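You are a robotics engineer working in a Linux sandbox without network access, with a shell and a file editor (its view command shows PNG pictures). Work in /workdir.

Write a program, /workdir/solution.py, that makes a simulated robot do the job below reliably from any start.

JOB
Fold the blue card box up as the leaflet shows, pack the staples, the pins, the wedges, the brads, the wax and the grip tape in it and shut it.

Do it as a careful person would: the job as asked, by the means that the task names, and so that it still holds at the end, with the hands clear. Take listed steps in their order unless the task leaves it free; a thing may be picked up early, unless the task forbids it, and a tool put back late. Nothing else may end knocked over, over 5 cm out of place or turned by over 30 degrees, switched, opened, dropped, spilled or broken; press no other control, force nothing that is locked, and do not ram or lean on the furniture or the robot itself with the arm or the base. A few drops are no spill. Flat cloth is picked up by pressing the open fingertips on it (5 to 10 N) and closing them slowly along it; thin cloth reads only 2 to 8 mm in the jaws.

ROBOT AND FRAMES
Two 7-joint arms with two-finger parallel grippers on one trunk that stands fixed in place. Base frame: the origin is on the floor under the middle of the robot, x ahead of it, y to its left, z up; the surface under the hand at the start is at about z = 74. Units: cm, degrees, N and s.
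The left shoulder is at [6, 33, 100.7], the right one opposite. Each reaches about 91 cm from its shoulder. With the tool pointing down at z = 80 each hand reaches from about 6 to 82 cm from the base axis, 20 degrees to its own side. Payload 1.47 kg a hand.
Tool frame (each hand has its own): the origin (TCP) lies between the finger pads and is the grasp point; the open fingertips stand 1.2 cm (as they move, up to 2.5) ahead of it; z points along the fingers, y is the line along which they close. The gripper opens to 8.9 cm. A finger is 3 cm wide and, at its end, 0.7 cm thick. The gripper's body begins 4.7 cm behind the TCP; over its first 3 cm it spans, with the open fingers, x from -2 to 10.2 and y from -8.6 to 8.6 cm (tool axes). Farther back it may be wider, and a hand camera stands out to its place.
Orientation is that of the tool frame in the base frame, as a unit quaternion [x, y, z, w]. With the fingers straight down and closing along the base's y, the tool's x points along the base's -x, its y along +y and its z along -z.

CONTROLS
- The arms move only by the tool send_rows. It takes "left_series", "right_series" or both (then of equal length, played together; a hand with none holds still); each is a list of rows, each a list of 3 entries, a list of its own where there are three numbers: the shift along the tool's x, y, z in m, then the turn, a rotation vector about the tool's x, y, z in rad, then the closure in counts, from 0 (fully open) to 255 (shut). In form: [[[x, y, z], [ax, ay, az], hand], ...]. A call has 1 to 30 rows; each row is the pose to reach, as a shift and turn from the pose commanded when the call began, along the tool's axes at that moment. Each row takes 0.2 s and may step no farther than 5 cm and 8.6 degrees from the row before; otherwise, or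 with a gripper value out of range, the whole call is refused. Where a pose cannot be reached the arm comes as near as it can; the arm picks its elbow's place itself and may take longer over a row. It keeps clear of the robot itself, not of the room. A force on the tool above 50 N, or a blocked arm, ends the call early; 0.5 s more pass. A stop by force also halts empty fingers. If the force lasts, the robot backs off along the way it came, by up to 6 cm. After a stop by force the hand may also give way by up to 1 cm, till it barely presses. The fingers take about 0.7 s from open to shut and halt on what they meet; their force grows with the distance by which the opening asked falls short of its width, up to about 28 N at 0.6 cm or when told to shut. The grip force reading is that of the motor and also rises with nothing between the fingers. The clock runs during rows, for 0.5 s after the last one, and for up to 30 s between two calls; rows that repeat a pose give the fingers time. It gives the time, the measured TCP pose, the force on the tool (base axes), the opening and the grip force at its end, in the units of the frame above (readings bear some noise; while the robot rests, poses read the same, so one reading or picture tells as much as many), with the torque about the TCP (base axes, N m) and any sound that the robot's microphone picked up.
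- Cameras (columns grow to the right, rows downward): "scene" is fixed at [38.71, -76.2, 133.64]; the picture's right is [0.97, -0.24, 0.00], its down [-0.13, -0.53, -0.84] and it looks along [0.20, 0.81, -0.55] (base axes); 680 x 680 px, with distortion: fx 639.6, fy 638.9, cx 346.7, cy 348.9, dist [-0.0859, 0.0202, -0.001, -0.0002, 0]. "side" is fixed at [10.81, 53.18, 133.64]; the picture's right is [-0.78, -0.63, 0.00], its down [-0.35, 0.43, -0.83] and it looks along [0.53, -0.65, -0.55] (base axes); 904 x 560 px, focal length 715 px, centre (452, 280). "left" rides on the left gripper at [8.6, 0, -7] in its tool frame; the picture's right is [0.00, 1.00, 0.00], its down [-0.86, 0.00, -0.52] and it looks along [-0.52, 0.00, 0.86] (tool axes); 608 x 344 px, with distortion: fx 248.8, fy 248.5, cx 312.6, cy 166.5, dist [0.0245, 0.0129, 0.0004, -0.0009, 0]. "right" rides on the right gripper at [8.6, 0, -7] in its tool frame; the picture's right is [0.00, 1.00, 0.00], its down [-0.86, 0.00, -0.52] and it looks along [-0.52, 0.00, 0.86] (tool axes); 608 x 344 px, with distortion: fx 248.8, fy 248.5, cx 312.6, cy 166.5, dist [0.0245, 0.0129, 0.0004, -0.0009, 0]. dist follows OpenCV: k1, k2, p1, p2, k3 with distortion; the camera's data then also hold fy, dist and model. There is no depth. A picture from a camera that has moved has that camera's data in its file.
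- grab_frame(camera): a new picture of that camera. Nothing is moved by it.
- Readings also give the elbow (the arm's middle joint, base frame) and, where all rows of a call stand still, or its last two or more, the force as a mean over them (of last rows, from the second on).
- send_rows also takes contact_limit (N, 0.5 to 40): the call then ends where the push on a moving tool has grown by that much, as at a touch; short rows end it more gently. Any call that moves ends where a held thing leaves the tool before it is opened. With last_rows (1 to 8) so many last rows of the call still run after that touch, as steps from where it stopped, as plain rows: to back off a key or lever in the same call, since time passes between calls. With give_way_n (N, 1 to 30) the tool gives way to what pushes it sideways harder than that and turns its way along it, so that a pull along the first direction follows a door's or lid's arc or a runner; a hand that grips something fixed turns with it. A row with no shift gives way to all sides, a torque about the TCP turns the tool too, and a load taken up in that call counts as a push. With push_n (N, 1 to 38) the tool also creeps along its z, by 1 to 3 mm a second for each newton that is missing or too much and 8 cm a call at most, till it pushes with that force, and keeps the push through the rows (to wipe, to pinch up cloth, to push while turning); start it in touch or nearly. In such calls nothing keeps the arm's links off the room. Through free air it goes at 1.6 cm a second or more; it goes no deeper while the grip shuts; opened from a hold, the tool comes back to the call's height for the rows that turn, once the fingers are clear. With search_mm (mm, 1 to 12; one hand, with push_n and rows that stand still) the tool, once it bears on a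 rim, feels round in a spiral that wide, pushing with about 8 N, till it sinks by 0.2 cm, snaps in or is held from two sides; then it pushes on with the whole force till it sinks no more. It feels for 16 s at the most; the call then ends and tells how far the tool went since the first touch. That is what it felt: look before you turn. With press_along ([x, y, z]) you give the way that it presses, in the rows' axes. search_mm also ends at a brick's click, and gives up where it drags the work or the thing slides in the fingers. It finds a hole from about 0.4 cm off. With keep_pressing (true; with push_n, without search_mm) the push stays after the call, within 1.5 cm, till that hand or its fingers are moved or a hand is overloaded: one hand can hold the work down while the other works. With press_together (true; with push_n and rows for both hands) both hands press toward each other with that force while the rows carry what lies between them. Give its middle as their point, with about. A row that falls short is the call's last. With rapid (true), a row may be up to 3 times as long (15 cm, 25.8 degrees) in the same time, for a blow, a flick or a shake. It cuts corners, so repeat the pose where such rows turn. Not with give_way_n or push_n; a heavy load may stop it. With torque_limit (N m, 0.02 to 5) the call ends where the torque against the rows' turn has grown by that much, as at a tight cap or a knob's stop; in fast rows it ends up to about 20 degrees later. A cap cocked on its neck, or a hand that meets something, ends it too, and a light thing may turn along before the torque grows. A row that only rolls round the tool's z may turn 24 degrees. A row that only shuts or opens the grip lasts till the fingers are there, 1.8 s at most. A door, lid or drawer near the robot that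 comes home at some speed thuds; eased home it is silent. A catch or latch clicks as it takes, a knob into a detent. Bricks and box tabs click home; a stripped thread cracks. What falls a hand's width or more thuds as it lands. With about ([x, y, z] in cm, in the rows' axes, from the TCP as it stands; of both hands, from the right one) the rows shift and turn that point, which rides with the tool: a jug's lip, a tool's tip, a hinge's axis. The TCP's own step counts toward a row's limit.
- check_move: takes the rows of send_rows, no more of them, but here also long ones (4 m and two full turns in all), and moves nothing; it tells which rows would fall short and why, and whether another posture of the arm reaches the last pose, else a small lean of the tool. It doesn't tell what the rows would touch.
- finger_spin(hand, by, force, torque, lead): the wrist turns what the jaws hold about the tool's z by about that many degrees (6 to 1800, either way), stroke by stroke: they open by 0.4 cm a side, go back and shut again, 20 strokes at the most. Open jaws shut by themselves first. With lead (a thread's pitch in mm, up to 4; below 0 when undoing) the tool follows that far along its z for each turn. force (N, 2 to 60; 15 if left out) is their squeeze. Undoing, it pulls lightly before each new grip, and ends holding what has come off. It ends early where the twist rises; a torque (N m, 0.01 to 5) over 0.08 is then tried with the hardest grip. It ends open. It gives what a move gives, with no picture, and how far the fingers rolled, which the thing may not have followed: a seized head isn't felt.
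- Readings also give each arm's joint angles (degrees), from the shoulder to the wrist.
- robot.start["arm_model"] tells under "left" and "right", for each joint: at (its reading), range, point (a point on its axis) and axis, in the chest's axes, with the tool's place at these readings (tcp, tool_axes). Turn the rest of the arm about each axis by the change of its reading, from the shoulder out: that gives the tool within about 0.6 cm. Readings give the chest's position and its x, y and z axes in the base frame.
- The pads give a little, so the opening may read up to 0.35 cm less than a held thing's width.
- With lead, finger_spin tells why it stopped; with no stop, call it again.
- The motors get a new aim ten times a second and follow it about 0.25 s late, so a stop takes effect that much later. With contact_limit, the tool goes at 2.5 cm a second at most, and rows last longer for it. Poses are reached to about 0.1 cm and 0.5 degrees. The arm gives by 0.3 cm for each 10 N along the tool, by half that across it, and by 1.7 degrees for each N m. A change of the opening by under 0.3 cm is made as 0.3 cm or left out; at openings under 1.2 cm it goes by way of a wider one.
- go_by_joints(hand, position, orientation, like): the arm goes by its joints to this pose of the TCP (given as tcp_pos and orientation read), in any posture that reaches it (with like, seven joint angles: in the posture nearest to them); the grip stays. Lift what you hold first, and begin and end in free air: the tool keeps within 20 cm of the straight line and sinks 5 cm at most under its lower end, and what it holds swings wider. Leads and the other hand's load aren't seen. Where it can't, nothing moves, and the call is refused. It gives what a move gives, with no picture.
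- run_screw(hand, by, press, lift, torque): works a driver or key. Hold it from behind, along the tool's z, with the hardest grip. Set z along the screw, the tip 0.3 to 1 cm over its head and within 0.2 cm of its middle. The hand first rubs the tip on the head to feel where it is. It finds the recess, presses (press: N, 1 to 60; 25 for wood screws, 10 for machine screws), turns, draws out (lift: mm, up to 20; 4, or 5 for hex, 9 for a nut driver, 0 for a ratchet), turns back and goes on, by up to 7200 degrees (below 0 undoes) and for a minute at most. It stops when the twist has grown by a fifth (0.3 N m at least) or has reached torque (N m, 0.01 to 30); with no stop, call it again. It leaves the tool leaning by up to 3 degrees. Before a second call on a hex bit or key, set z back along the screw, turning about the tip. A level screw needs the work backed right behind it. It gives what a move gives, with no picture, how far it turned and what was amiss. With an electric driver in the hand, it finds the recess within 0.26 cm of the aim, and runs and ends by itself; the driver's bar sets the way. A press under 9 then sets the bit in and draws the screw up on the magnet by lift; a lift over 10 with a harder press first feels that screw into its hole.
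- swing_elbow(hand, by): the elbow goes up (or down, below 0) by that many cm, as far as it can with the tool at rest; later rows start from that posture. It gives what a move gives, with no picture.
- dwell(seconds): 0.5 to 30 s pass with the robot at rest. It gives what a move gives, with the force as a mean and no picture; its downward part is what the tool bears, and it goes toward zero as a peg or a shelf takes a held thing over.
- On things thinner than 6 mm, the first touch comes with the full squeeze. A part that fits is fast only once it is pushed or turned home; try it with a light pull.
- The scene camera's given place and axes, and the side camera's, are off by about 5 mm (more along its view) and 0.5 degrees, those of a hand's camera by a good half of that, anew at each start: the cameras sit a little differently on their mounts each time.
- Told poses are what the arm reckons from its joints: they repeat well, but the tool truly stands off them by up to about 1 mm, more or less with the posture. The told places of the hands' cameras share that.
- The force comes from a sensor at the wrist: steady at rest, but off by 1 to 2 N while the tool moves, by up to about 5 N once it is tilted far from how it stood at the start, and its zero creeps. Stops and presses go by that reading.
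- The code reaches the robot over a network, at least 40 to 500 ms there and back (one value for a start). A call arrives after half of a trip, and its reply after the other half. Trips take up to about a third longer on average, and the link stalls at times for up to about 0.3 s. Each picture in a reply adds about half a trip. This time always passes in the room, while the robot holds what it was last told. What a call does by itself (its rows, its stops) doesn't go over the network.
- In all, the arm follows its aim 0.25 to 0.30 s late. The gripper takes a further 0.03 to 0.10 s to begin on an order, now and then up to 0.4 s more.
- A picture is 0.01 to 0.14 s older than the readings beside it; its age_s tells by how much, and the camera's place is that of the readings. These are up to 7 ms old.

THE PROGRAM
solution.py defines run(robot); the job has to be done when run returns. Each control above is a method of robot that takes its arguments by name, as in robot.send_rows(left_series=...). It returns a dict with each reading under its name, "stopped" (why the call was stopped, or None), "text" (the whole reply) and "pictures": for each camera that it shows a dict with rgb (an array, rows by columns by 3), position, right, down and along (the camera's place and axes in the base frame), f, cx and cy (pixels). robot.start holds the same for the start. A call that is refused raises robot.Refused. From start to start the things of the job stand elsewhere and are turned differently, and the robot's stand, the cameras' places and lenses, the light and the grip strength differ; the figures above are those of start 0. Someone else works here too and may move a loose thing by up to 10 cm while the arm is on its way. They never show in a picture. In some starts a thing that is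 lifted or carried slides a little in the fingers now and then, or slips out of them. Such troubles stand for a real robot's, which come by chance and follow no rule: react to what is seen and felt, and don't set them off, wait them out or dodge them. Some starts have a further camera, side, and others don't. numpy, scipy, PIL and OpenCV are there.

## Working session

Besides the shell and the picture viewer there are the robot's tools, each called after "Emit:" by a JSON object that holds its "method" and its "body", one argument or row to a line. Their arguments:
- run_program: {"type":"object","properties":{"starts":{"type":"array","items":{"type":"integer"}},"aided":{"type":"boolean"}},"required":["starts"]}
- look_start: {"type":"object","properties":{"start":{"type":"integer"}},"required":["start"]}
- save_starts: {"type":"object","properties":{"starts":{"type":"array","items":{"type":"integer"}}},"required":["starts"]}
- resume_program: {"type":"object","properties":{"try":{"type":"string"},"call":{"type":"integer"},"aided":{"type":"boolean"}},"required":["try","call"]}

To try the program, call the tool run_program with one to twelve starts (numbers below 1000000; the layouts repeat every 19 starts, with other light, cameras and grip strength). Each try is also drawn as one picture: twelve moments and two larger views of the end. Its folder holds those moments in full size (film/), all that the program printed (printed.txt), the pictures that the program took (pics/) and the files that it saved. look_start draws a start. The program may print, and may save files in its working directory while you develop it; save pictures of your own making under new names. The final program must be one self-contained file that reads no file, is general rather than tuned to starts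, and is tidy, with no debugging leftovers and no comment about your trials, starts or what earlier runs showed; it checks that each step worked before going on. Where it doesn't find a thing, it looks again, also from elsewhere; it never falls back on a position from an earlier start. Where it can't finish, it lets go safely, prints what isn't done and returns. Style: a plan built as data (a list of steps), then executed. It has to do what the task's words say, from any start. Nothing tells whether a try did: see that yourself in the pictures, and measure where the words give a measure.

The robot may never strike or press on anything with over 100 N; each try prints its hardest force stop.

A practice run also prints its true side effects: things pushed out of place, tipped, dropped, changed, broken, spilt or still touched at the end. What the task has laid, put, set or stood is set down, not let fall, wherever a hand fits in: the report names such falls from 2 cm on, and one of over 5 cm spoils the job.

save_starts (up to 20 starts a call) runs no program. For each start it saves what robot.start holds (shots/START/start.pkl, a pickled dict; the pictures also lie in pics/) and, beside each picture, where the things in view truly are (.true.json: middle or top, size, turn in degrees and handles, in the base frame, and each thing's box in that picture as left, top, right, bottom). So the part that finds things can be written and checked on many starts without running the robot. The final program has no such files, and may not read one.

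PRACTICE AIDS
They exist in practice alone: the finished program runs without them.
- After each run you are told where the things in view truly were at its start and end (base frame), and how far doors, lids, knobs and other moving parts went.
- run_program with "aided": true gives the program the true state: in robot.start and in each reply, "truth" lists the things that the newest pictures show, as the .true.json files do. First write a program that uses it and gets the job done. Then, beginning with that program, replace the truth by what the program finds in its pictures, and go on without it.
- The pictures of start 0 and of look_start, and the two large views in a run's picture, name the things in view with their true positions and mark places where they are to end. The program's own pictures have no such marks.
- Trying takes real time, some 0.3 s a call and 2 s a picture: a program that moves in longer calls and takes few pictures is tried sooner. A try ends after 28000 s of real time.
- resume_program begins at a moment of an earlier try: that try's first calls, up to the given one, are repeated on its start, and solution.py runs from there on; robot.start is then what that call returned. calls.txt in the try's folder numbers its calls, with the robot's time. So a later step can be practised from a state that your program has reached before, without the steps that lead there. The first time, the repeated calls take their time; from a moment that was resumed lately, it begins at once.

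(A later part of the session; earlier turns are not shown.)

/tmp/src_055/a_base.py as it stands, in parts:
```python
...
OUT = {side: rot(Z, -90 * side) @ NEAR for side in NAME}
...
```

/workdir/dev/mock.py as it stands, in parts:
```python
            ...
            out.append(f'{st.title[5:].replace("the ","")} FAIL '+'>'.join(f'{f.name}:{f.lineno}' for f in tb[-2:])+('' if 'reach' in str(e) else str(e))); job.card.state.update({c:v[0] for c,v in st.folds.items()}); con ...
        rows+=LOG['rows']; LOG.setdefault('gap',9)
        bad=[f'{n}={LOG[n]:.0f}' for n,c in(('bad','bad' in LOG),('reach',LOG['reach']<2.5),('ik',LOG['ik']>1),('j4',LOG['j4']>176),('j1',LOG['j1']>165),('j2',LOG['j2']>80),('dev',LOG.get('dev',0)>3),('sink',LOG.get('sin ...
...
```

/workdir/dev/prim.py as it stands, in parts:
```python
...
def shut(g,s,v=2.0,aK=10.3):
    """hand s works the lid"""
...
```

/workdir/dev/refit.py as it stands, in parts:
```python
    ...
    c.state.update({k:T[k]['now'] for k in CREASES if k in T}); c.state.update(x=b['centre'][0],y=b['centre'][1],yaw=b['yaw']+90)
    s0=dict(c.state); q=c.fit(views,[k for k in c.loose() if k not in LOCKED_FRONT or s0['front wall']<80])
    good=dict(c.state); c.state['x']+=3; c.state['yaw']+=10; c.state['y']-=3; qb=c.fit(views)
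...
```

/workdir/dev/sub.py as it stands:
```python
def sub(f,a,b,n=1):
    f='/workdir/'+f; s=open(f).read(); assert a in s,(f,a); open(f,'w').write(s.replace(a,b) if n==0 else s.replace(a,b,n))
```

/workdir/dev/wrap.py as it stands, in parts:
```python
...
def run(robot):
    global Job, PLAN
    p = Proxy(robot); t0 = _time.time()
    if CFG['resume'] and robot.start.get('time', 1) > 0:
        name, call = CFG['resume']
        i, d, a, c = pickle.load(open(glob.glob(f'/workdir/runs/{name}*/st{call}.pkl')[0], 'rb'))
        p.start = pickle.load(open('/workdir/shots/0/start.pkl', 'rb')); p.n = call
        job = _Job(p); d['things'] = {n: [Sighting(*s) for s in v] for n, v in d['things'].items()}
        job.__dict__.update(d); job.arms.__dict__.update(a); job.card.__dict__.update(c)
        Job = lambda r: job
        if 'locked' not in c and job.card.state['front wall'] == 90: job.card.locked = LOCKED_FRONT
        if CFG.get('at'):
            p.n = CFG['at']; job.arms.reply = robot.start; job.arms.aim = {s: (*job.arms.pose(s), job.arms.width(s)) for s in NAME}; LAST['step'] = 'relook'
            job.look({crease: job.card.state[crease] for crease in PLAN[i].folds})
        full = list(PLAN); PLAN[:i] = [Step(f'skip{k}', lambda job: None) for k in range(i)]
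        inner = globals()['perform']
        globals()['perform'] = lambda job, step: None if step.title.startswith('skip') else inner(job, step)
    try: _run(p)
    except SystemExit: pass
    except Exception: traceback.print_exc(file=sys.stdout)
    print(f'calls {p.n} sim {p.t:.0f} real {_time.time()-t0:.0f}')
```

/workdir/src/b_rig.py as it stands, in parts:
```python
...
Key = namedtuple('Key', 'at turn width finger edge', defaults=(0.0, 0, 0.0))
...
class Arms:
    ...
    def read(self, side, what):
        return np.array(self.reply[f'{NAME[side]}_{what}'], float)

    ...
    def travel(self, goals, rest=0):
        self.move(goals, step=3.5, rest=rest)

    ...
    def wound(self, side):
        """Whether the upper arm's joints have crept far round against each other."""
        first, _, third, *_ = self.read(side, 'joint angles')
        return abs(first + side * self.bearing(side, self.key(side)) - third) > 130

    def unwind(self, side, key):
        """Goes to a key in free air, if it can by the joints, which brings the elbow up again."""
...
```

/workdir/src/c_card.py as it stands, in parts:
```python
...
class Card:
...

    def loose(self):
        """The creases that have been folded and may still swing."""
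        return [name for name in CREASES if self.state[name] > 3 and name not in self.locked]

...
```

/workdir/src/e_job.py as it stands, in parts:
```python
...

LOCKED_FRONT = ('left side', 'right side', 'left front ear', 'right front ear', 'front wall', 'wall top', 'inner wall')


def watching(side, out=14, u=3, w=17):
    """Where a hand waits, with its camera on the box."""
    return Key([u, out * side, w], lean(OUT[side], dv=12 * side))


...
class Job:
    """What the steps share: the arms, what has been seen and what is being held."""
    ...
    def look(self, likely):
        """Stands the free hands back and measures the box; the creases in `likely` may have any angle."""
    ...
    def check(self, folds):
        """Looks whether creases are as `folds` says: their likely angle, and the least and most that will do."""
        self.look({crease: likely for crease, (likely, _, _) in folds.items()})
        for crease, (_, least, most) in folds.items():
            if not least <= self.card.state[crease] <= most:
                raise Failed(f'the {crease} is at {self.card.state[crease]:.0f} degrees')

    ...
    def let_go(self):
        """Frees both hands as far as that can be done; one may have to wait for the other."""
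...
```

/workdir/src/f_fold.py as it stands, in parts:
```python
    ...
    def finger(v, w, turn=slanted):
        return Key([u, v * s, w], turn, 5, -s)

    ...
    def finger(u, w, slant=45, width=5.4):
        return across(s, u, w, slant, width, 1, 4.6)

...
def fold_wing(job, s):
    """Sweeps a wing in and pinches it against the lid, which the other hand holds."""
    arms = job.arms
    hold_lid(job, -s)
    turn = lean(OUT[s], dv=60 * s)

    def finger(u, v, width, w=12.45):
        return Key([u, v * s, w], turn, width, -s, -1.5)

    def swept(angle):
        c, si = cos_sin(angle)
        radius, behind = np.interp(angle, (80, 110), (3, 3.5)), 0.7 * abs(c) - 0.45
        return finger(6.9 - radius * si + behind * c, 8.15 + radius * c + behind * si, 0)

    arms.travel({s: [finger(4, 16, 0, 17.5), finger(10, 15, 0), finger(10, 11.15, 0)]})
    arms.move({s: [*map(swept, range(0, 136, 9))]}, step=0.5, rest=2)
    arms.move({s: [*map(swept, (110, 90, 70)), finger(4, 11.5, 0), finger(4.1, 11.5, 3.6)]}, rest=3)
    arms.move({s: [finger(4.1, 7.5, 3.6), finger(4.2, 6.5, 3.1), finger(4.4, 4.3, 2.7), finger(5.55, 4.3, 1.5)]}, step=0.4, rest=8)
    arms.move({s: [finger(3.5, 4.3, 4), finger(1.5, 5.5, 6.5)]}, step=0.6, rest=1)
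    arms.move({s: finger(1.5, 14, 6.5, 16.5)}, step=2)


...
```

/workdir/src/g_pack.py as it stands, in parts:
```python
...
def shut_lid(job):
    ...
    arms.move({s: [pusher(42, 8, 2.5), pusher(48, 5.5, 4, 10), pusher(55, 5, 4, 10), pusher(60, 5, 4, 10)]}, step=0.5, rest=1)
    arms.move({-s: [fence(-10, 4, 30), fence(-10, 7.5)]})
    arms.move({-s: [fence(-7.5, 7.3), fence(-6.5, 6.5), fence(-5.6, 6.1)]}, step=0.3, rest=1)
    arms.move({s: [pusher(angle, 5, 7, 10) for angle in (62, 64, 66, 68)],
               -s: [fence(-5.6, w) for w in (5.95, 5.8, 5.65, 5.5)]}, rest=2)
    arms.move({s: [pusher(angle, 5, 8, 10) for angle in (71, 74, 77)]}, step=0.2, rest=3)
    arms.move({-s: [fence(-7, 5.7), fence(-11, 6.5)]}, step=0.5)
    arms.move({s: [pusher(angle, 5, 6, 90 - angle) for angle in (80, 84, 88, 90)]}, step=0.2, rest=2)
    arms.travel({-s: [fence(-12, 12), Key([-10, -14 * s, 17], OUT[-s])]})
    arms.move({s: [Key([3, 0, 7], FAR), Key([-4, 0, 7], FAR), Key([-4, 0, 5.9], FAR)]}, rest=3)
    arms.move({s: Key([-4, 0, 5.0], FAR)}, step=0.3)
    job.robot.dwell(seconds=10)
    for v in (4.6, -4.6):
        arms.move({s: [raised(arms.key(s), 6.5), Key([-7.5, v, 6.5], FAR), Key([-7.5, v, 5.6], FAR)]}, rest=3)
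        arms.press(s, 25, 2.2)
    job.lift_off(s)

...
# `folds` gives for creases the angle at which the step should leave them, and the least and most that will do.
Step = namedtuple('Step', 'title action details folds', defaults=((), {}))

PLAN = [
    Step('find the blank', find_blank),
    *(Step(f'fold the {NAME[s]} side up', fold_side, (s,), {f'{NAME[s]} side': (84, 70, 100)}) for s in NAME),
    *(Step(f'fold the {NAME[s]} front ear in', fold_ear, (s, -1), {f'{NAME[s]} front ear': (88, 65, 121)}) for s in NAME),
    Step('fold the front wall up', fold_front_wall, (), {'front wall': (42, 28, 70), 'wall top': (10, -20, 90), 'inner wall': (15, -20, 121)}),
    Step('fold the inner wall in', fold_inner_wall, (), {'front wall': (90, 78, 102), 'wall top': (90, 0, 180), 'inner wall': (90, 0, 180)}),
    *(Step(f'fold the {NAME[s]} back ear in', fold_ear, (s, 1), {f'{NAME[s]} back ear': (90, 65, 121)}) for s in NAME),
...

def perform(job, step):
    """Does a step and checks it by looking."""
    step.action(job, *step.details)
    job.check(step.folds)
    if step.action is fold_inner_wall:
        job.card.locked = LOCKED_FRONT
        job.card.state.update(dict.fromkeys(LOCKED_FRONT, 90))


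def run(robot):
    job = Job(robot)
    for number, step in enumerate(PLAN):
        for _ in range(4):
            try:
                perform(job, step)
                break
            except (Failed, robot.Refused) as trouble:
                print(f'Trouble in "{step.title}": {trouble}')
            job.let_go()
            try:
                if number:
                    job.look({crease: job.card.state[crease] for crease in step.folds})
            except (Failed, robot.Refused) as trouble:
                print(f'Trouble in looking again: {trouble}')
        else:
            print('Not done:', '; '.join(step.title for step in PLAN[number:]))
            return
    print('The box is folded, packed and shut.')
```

```bash
cd /workdir/dev && V=wing python3 mock.py 15 | cut -c1-150; V=tuck python3 mock.py 15 6 | cut -c1-150
```

```text
    l [10. 12. 11.] [ 116  -65 -103  140   -9   13  100] 0
    l [ 4.  6. 11.] [ 124  -62 -103  147   -7    0  104] 0
    l [ 6. 12. 11.] [ 111  -63 -101  148   -9    9  100] 0
    l [ 6.  5. 11.] [ 128  -62 -104  142   -7    1  104] 0
    l [ 5.  6. 11.] [ 125  -62 -103  146   -7   -1  104] 0
    l [ 5. 15. 15.] [101 -62 -92 151  -9  15 103] 0
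    l [-4. 14. 17.] [ 82 -24 -42 143 -10  46 143] 0
    l [ 7.  9. 24.] [103 -19 -70 127  10  42 120] 0
    l [ 7.  5. 16.] [ 140  -16 -103  128   15   30  116] 0
    l [ 7.  5. 16.] [ 140  -16 -103  128   15   30  116] 0
    r [ 7. -5. 16.] [ 14  -1   0 129  38  53  75] 0
    r [  7. -15.  22.] [  7  -5  -8 123  32  68  70] 0
    r [ 10. -12.  11.] [  3  22 -13 120  64  78  37] 0
    r [ 4. -6. 11.] [  7  12 -10 134  68  71  35] 0
    r [  6. -12.  11.] [  3  17 -14 128  63  77  34] 0
    r [ 6. -5. 11.] [  8  15  -9 130  69  70  37] 0
    r [ 5. -6. 11.] [  8  13  -9 133  69  70  35] 0
    r [  5. -15.  15.] [  1  11 -16 129  58  81  38] 0
    r [ -4. -14.  17.] [  1 -26   9 148  19  58  85] 0
15 2462 tuck in:ik=81,j1=175
    r [-7. -3.  7.] [  3 -11  34 151  10  38 115] 0
    r [-7. -3.  2.] [  1   1  36 153  -1  26 123] 0
    r [-7. -3.  2.] [  1   1  36 153  -1  26 123] 0
    l [ 6.  4. 19.] [135 -13 -97 126  18  34 117] 0
    l [ 7.  4. 19.] [ 139  -14 -101  124   15   34  118] 0
    l [ 7.  4. 19.] [ 139  -14 -101  124   15   34  118] 0
    l [ 7.  4. 19.] [ 139  -14 -101  124   15   34  118] 0
    l [20.  4. 11.] [ 175  -29 -149  112  -80   -1  173] 81
    l [19.  4. 14.] [ 150  -40 -116  114  -43   22  147] 81
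    l [19.  4. 14.] [ 150  -40 -116  114  -43   22  147] 81
    l [12. 17. 22.] [ 99 -42 -74 136 -37  33 137] 81
    r [-7. -3. 12.] [  4 -19  33 148  13  49 111] 81
    l [ 3. 14. 17.] [111 -29 -74 132 -24  51 147] r [  3. -14.  17.] [ -6 -12  16 135  18  56  84] 81
    l [ 4. 33. 38.] [ 84 -48 -48 110 -26  95 135] 81
    l [ 3. 14. 17.] [ 12  -7  19 133  16  48 116] 81
15 2462 tuck in:ik=81,j1=175
    r [-7. -4.  7.] [ 12   2  31 139  -2  39 129] 0
    r [-7. -4.  2.] [ 14  11  28 141 -11  30 136] 0
    r [-7. -4.  2.] [ 14  11  28 141 -11  30 136] 0
    l [ 6.  3. 19.] [115 -22 -84 129   5  37 119] 0
    l [ 7.  4. 19.] [118 -22 -88 127   5  37 118] 0
    l [ 7.  4. 19.] [118 -22 -88 127   5  37 118] 0
    l [ 7.  4. 19.] [118 -22 -88 127   5  37 118] 0
    l [20.  3. 11.] [ 175  -32 -145  134    7  -39   88] 0
    l [19.  4. 14.] [ 157  -24 -130  119    9   18  102] 0
    l [19.  4. 14.] [ 157  -24 -130  119    9   18  102] 0
    l [12. 17. 22.] [ 130   18 -125  132   57   51   62] 0
    r [-7. -4. 12.] [ 12  -5  31 136   4  48 125] 0
    l [ 3. 14. 17.] [ 127   28 -112  132   43   62   87] r [  3. -14.  17.] [  1  -5  17 129  16  54  94] 0
    l [ 2. 27. 38.] [ 129   30 -143  109   30   98   80] 0
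    l [ 3. 14. 17.] [  9 -10  12 135  17  51 106] 0
6 2459 tuck in:j1=175,dev=5,sink=14
```

```bash
cd /workdir && python3 - <<'E'
exec(open('/workdir/dev/sub.py').read())
sub('src/f_fold.py','''    arms.travel({s: [finger(4, 16, 0, 17.5), finger(10, 15, 0), finger(10, 11.15, 0)]})
''','''    arms.unwind(s, finger(0, 18, 0, 18))
    arms.travel({s: [finger(4, 16, 0, 17.5), finger(10, 15, 0), finger(10, 11.15, 0)]})
''')
sub('src/b_rig.py','- third) > 130','- third) > 110')
sub('src/g_pack.py','''Key([-10, -14 * s, 17], OUT[-s])]})''','''watching(-s, 19, -6)]})''')
E
dev/m | cut -c1-400; dev/grid | cut -c1-300 | grep -v "^54"
```

```text
0 2374 
1 2395 wedges:reach=2
2 2377 
3 2422 left back ear in:reach=1
4 2414 
5 2396 
6 2434 
7 2353 
8 2442 
9 2400 tuck in:j1=170,dev=11
10 2445 
11 2468 tuck in:dev=11
12 2350 wedges:reach=1
13 2355 right front ear in:reach=2
14 2430 
15 2435 
16 2396 
fold the left side up (array([1.2, 1.2, 5.7]), array([0. , 4. , 3.9]), array([ 0. ,  1. , -0.3]))
fold the right side up (array([-0.4, -1.8,  7.4]), array([-0. , -1. , -0.3]), array([-0. , -4.1,  4. ]))
17 2364 left side up:gap=0 | right side up:gap=0 | inner wall in:gap=1
18 2418 left front ear in:j4=176 | tuck in:j1=172,dev=11,sink=3 | grip tape:j4=181
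36,-11,-35 1804 left side up:j4=180 | right side up:j4=181,dev=13 | right front ear in:j4=177 | back wall up:ik=15,j4=181
36,-11,0 1721 right front ear in:ik=4,j4=181
36,-11,35 1850 back wall up:j1=174,j2=100,dev=9,sink=17 | box back:j1=175,dev=6,sink=18 | lid:ik=152,j4=181,j2=101,dev=12,sink=8
36,0,-35 1821 left side up:j4=180,j1=175 | right side up:j4=180 | left back ear in:j1=175 | back wall up:j1=175,j2=106,dev=9 | box back:j1=174,dev=6,sink=18
36,0,35 1806 left side up:j4=180 | right side up:j4=180,j1=175 | right back ear in:j1=173 | back wall up:j1=175,j2=106,dev=9 | tuck in:j1=175,dev=11 | box back:j1=174,dev=6,sink=18
36,9,-35 1844 left back ear in:ik=3 | back wall up:j1=174,j2=101,dev=9,sink=17 | box back:j1=173,dev=6,sink=18 | lid:ik=203,j4=176,j2=114,dev=9
36,9,0 1720 left front ear in:j4=180
36,9,35 1770 left side up:j4=181,dev=13 | right side up:j4=180
45,-11,-35 1752 left back ear in:reach=2
45,-11,0 1686 
45,-11,35 1808 lid:dev=6,sink=18
45,0,-35 1752 
45,0,35 1787 
45,9,-35 1768 right side up:j1=173,dev=6,sink=19 | lid:dev=6,sink=18
45,9,0 1688 
45,9,35 1787 
```

```bash
cd /workdir && python3 - <<'E'
exec(open('/workdir/dev/sub.py').read())
sub('src/g_pack.py','''def perform(job, step):
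    """Does a step and checks it by looking."""
    step.action(job, *step.details)
    job.check(step.folds)
    if step.action is fold_inner_wall:
        job.card.locked = LOCKED_FRONT
        job.card.state.update(dict.fromkeys(LOCKED_FRONT, 90))


def run(robot):
    job = Job(robot)
    for number, step in enumerate(PLAN):
        for _ in range(4):
            try:
                perform(job, step)
                break
            except (Failed, robot.Refused) as trouble:
                print(f'Trouble in "{step.title}": {trouble}')
            job.let_go()
            try:
                if number:
                    job.look({crease: job.card.state[crease] for crease in step.folds})
            except (Failed, robot.Refused) as trouble:
                print(f'Trouble in looking again: {trouble}')
        else:
            print('Not done:', '; '.join(step.title for step in PLAN[number:]))
            return
    print('The box is folded, packed and shut.')
''','''def perform(job, step):
    """Does a step and checks it by looking."""
    step.action(job, *step.details)
    job.check(step.folds)


def recover(job, step):
    """Frees the hands and looks at the box anew.  Tells whether the step's folds are made after all."""
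    job.let_go()
    try:
        if step.action is not find_blank:
            job.check(step.folds)
    except (Failed, job.robot.Refused):
        return False
    return bool(step.folds) and step.action is not shut_lid


def succeeds(job, step):
    for _ in range(TRIES):
        try:
            perform(job, step)
            return True
        except (Failed, job.robot.Refused) as trouble:
            print(f'Trouble in "{step.title}": {trouble}')
        if recover(job, step):
            return True
    return False


def run(robot):
    job = Job(robot)
    for number, step in enumerate(PLAN):
        if not succeeds(job, step):
            print('Not done:', '; '.join(step.title for step in PLAN[number:]))
            return
        job.card.lock(step.locks)
    print('The box is folded, packed and shut.')
''')
sub('src/g_pack.py','''Step = namedtuple('Step', 'title action details folds', defaults=((), {}))
''','''# `locks` names the creases that stay square from then on.
Step = namedtuple('Step', 'title action details folds locks', defaults=((), {}, ()))
TRIES = 5
''')
sub('src/g_pack.py',"""'inner wall': (90, 0, 180)}),""","""'inner wall': (90, 0, 180)},
         ('left side', 'right side', 'left front ear', 'right front ear', 'front wall', 'wall top', 'inner wall')),""")
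sub('src/e_job.py','''LOCKED_FRONT = ('left side', 'right side', 'left front ear', 'right front ear', 'front wall', 'wall top', 'inner wall')


''','')
sub('src/c_card.py','''    def loose(self):''','''    def lock(self, creases):
        self.locked += creases
        self.state.update(dict.fromkeys(creases, 90))

    def loose(self):''')
sub('dev/wrap.py',"""        if 'locked' not in c and job.card.state['front wall'] == 90: job.card.locked = LOCKED_FRONT
""","""        if 'turned' not in d and i > 10: i += 1 if i == 11 else 2
""")
sub('dev/mock.py',"        rows+=LOG['rows']","        job.card.lock(st.locks); rows+=LOG['rows']")
sub('dev/refit.py',"k not in LOCKED_FRONT","k not in PLAN[6].locks")
E
grep -n "^$" src/e_job.py | head -5; dev/b "verbose=2, resume=('055_start0',474)"
```

```text
1:
2:
4:
8:
9:
```

Emit:
{"method": "resume_program", "body": {
  "try": "055_start0",
  "call": 474,
  "aided": true
}}

```text
start 0: the program ran to its end; ended at 1081 s after 36 calls; force stops 0; side effects: none; picture: runs/057_start0/film.png
truly, at the start (base frame, cm): blue card box middle [51.8, -9.8, 74.1], turned -82.0 degrees; staples middle [46.5, 16.9, 74.9], turned 155.0 degrees; blue card box inside top [52.0, -9.8, 74.3], turned -82.0 degrees; pins middle [55.9, -28.4, 74.9], turned 24.0 degrees; wedges middle [54.8, 11.3, 74.9], turned -66.0 degrees; brads middle [67.8, -27.7, 74.9], turned -109.0 degrees; wax middle [36.3, 7.8, 74.9], turned -33.0 degrees; grip tape middle [68.8, 13.6, 74.9], turned -176.0 degrees; blue card box left side middle [50.2, 1.2, 74.1], turned to 0.0 degrees (shut 90.0, open 0.0); blue card box left back ear middle [59.4, 2.5, 74.1], turned to 0.0 degrees (shut 90.0, open 0.0); blue card box left front ear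 middle [40.8, -0.2, 74.1], turned to -0.0 degrees (shut 90.0, open 0.0); blue card box right front ear middle [44.0, -22.1, 74.1], turned to -0.0 degrees (shut 90.0, open 0.0); blue card box left lid wing middle [68.6, 2.8, 74.1], turned to 0.0 degrees (shut 90.0, open 0.0); blue card box inner wall middle [37.2, -11.9, 74.1], turned to 0.0 degrees (shut 90.0, open 0.0); blue card box wall top middle [39.9, -11.5, 74.1], turned to -0.0 degrees (shut 90.0, open 0.0); blue card box front wall middle [42.6, -11.2, 74.1], turned to -0.0 degrees (shut 90.0, open 0.0)
truly, at the end (base frame, cm): blue card box middle [53.6, -9.8, 74.1], turned -84.0 degrees; staples middle [56.4, -4.1, 75.2], turned -174.0 degrees; blue card box inside top [53.8, -9.8, 74.3], turned -84.0 degrees; pins middle [57.6, -14.6, 75.2], turned 6.0 degrees; wedges middle [51.1, -4.5, 75.2], turned -175.0 degrees; brads middle [52.1, -15.3, 75.2], turned 6.0 degrees; wax middle [57.5, -9.3, 75.2], turned 12.0 degrees; grip tape middle [51.6, -9.9, 75.2], turned -57.0 degrees; blue card box right lid wing middle [54.9, -17.8, 77.1], turned to 93.4 degrees (shut 90.0, open 0.0); blue card box left lid wing middle [53.1, -1.6, 77.1], turned to 89.1 degrees (shut 90.0, open 0.0); blue card box right side middle [54.5, -18.5, 76.6], turned to 89.2 degrees (shut 90.0, open 0.0); blue card box left side middle [52.7, -1.2, 76.6], turned to 89.2 degrees (shut 90.0, open 0.0); blue card box right back ear middle [60.8, -15.1, 76.6], turned to 89.4 degrees (shut 90.0, open 0.0); blue card box left back ear middle [59.6, -3.2, 76.6], turned to 89.4 degrees (shut 90.0, open 0.0); blue card box lid middle [54.3, -9.8, 78.9], turned to 92.5 degrees (shut 90.0, open 0.0); blue card box right front ear middle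 [47.7, -16.3, 76.6], turned to 89.6 degrees (shut 90.0, open 0.0)
truly, parts that move: blue card box left side turns from 90 (shut) to 0 (open) degrees: 0 at the start, 0 to 140.4 on the way, 89.2 at the end; blue card box left back ear turns from 90 (shut) to 0 (open) degrees: 0 at the start, -12.3 to 160.6 on the way, 89.4 at the end; blue card box left front ear turns from 90 (shut) to 0 (open) degrees: -0 at the start, -12.3 to 152.9 on the way, 90.1 at the end; blue card box right front ear turns from 90 (shut) to 0 (open) degrees: -0 at the start, -10 to 154.8 on the way, 89.6 at the end; blue card box left lid wing turns from 90 (shut) to 0 (open) degrees: 0 at the start, 0 to 159.5 on the way, 89.1 at the end; blue card box inner wall turns from 90 (shut) to 0 (open) degrees: 0 at the start, 0 to 123 on the way, 96.2 at the end; blue card box wall top turns from 90 (shut) to 0 (open) degrees: -0 at the start, -0 to 84.3 on the way, 84.3 at the end; blue card box front wall turns from 90 (shut) to 0 (open) degrees: -0 at the start, -0.2 to 91.8 on the way, 89.5 at the end
0. -0.] w0.00 g22
    #482 shut_lid:1220 r [-8.44 -0.    3.22] d[-0.04 -0.   -0.03] F[-1.  0.  0.] w4.99 g0
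    #483 shut_lid:1221 l [ 8.53  3.96 16.54] d[-0.02 -0.04  0.04] F[ 1.  0. -0.] w0.00 g23
    #484 shut_lid:1222 l [ 2.5   0.08 13.55] d[0.02 0.08 0.06] F[1. 0. 1.] w0.00 g22
    #485 shut_lid:1223 l [ 4.   -0.04  7.19] d[-0.02 -0.04  0.04] F[ 1. -0.  2.] w0.00 g22
    #486 shut_lid:1224 r [-11.42   0.07   7.31] d[0.07 0.07 0.02] F[1. 0. 1.] w4.99 g0
    #487 shut_lid:1225 r [-7.17 -0.02  5.87] d[-0.09 -0.02 -0.02] F[-2.  0. -0.] w4.97 g0
    #488 shut_lid:1226 l [ 4.04 -0.06  7.2 ] d[ 0.37 -0.06  0.82] F[ 4. -0. 10.] w0.00 g22 r [-7.24 -0.02  5.23] d[-0.15 -0.02 -0.06] F[-3.  1. -0.] w4.97 g0
    #489 shut_lid:1228 l [ 3.65 -0.02  6.01] d[ 0.2  -0.02  0.44] F[2. 0. 7.] w0.00 g23
    #490 shut_lid:1229 r [-12.53  -0.02   6.34] d[-0.04 -0.02  0.05] F[0. 0. 0.] w4.99 g0
    #491 shut_lid:1230 l [ 3.45 -0.06  5.08] d[ 0.05 -0.06  0.28] F[1. 0. 4.] w0.00 g22
    #493 shut_lid:1231 r [ -5.96 -19.01  17.01] d[ 0.04 -0.01  0.01] F[ 1. -0.  0.] w0.00 g22
    #494 shut_lid:1232 l [-4.04 -0.01  5.92] d[-0.04 -0.01  0.02] F[ 0. -0. -0.] w0.00 g22
    #495 shut_lid:1233 l [-4.01 -0.05  5.02] d[-0.01 -0.05  0.02] F[ 0. -0. -0.] w0.00 g22
    #497 shut_lid:1236 l [-7.52  4.54  5.59] d[-0.02 -0.06 -0.01] F[ 0. -0. -0.] w0.00 g23
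    #498 shut_lid:1237 l [-7.44  4.52  5.26] d[ 0.06 -0.08  0.63] F[-3.  3.  9.] w0.00 g21
    #499 shut_lid:1237 l [-7.34  4.46  5.15] d[ 0.16 -0.14  1.1 ] F[-4.  6. 17.] w0.00 g22
    #500 shut_lid:1237 l [-7.28  4.46  5.09] d[ 0.22 -0.14  1.33] F[-6.  7. 21.] w0.00 g22
    #501 shut_lid:1236 l [-7.48 -4.63  5.61] d[ 0.02 -0.03  0.01] F[ 0. -0. -0.] w0.00 g22
    #502 shut_lid:1237 l [-7.41 -4.67  5.11] d[ 0.09 -0.07  0.48] F[-1.  3.  7.] w0.00 g22
    #503 shut_lid:1237 l [-7.33 -4.77  5.1 ] d[ 0.17 -0.17  1.15] F[-3.  6. 16.] w0.00 g23
    #504 shut_lid:1237 l [-7.3  -4.82  5.08] d[ 0.2  -0.22  1.47] F[-5.  8. 21.] w0.00 g22
    #505 shut_lid:1237 l [-7.28 -4.84  5.07] d[ 0.22 -0.24  1.61] F[-4.  8. 22.] w0.00 g22
    #506 lift_off:713 l [-7.49 -4.56 11.95] d[ 0.01  0.04 -0.05] F[ 0. -0. -1.] w0.00 g22
    #507 look:617 l [ 2.96 14.01 17.03] d[-0.04  0.01  0.03] F[ 0. -1. -1.] w0.00 g22 r [  2.97 -14.02  17.01] d[-0.03 -0.02  0.01] F[0. 0. 1.] w0.00 g23
  [510 t=1079 v2] shut the lid: q=0.88 err(0.2,0.2,-0) at(54,-10,6) bw=88 lid=92/92 lbe=92/89 lw=91/89 rbe=88/89 rw=96/93
The box is folded, packed and shut.
calls 510 sim 1079 real 85
```

```bash
cd /workdir && dev/b "verbose=0"
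```

```text
(no output)
```

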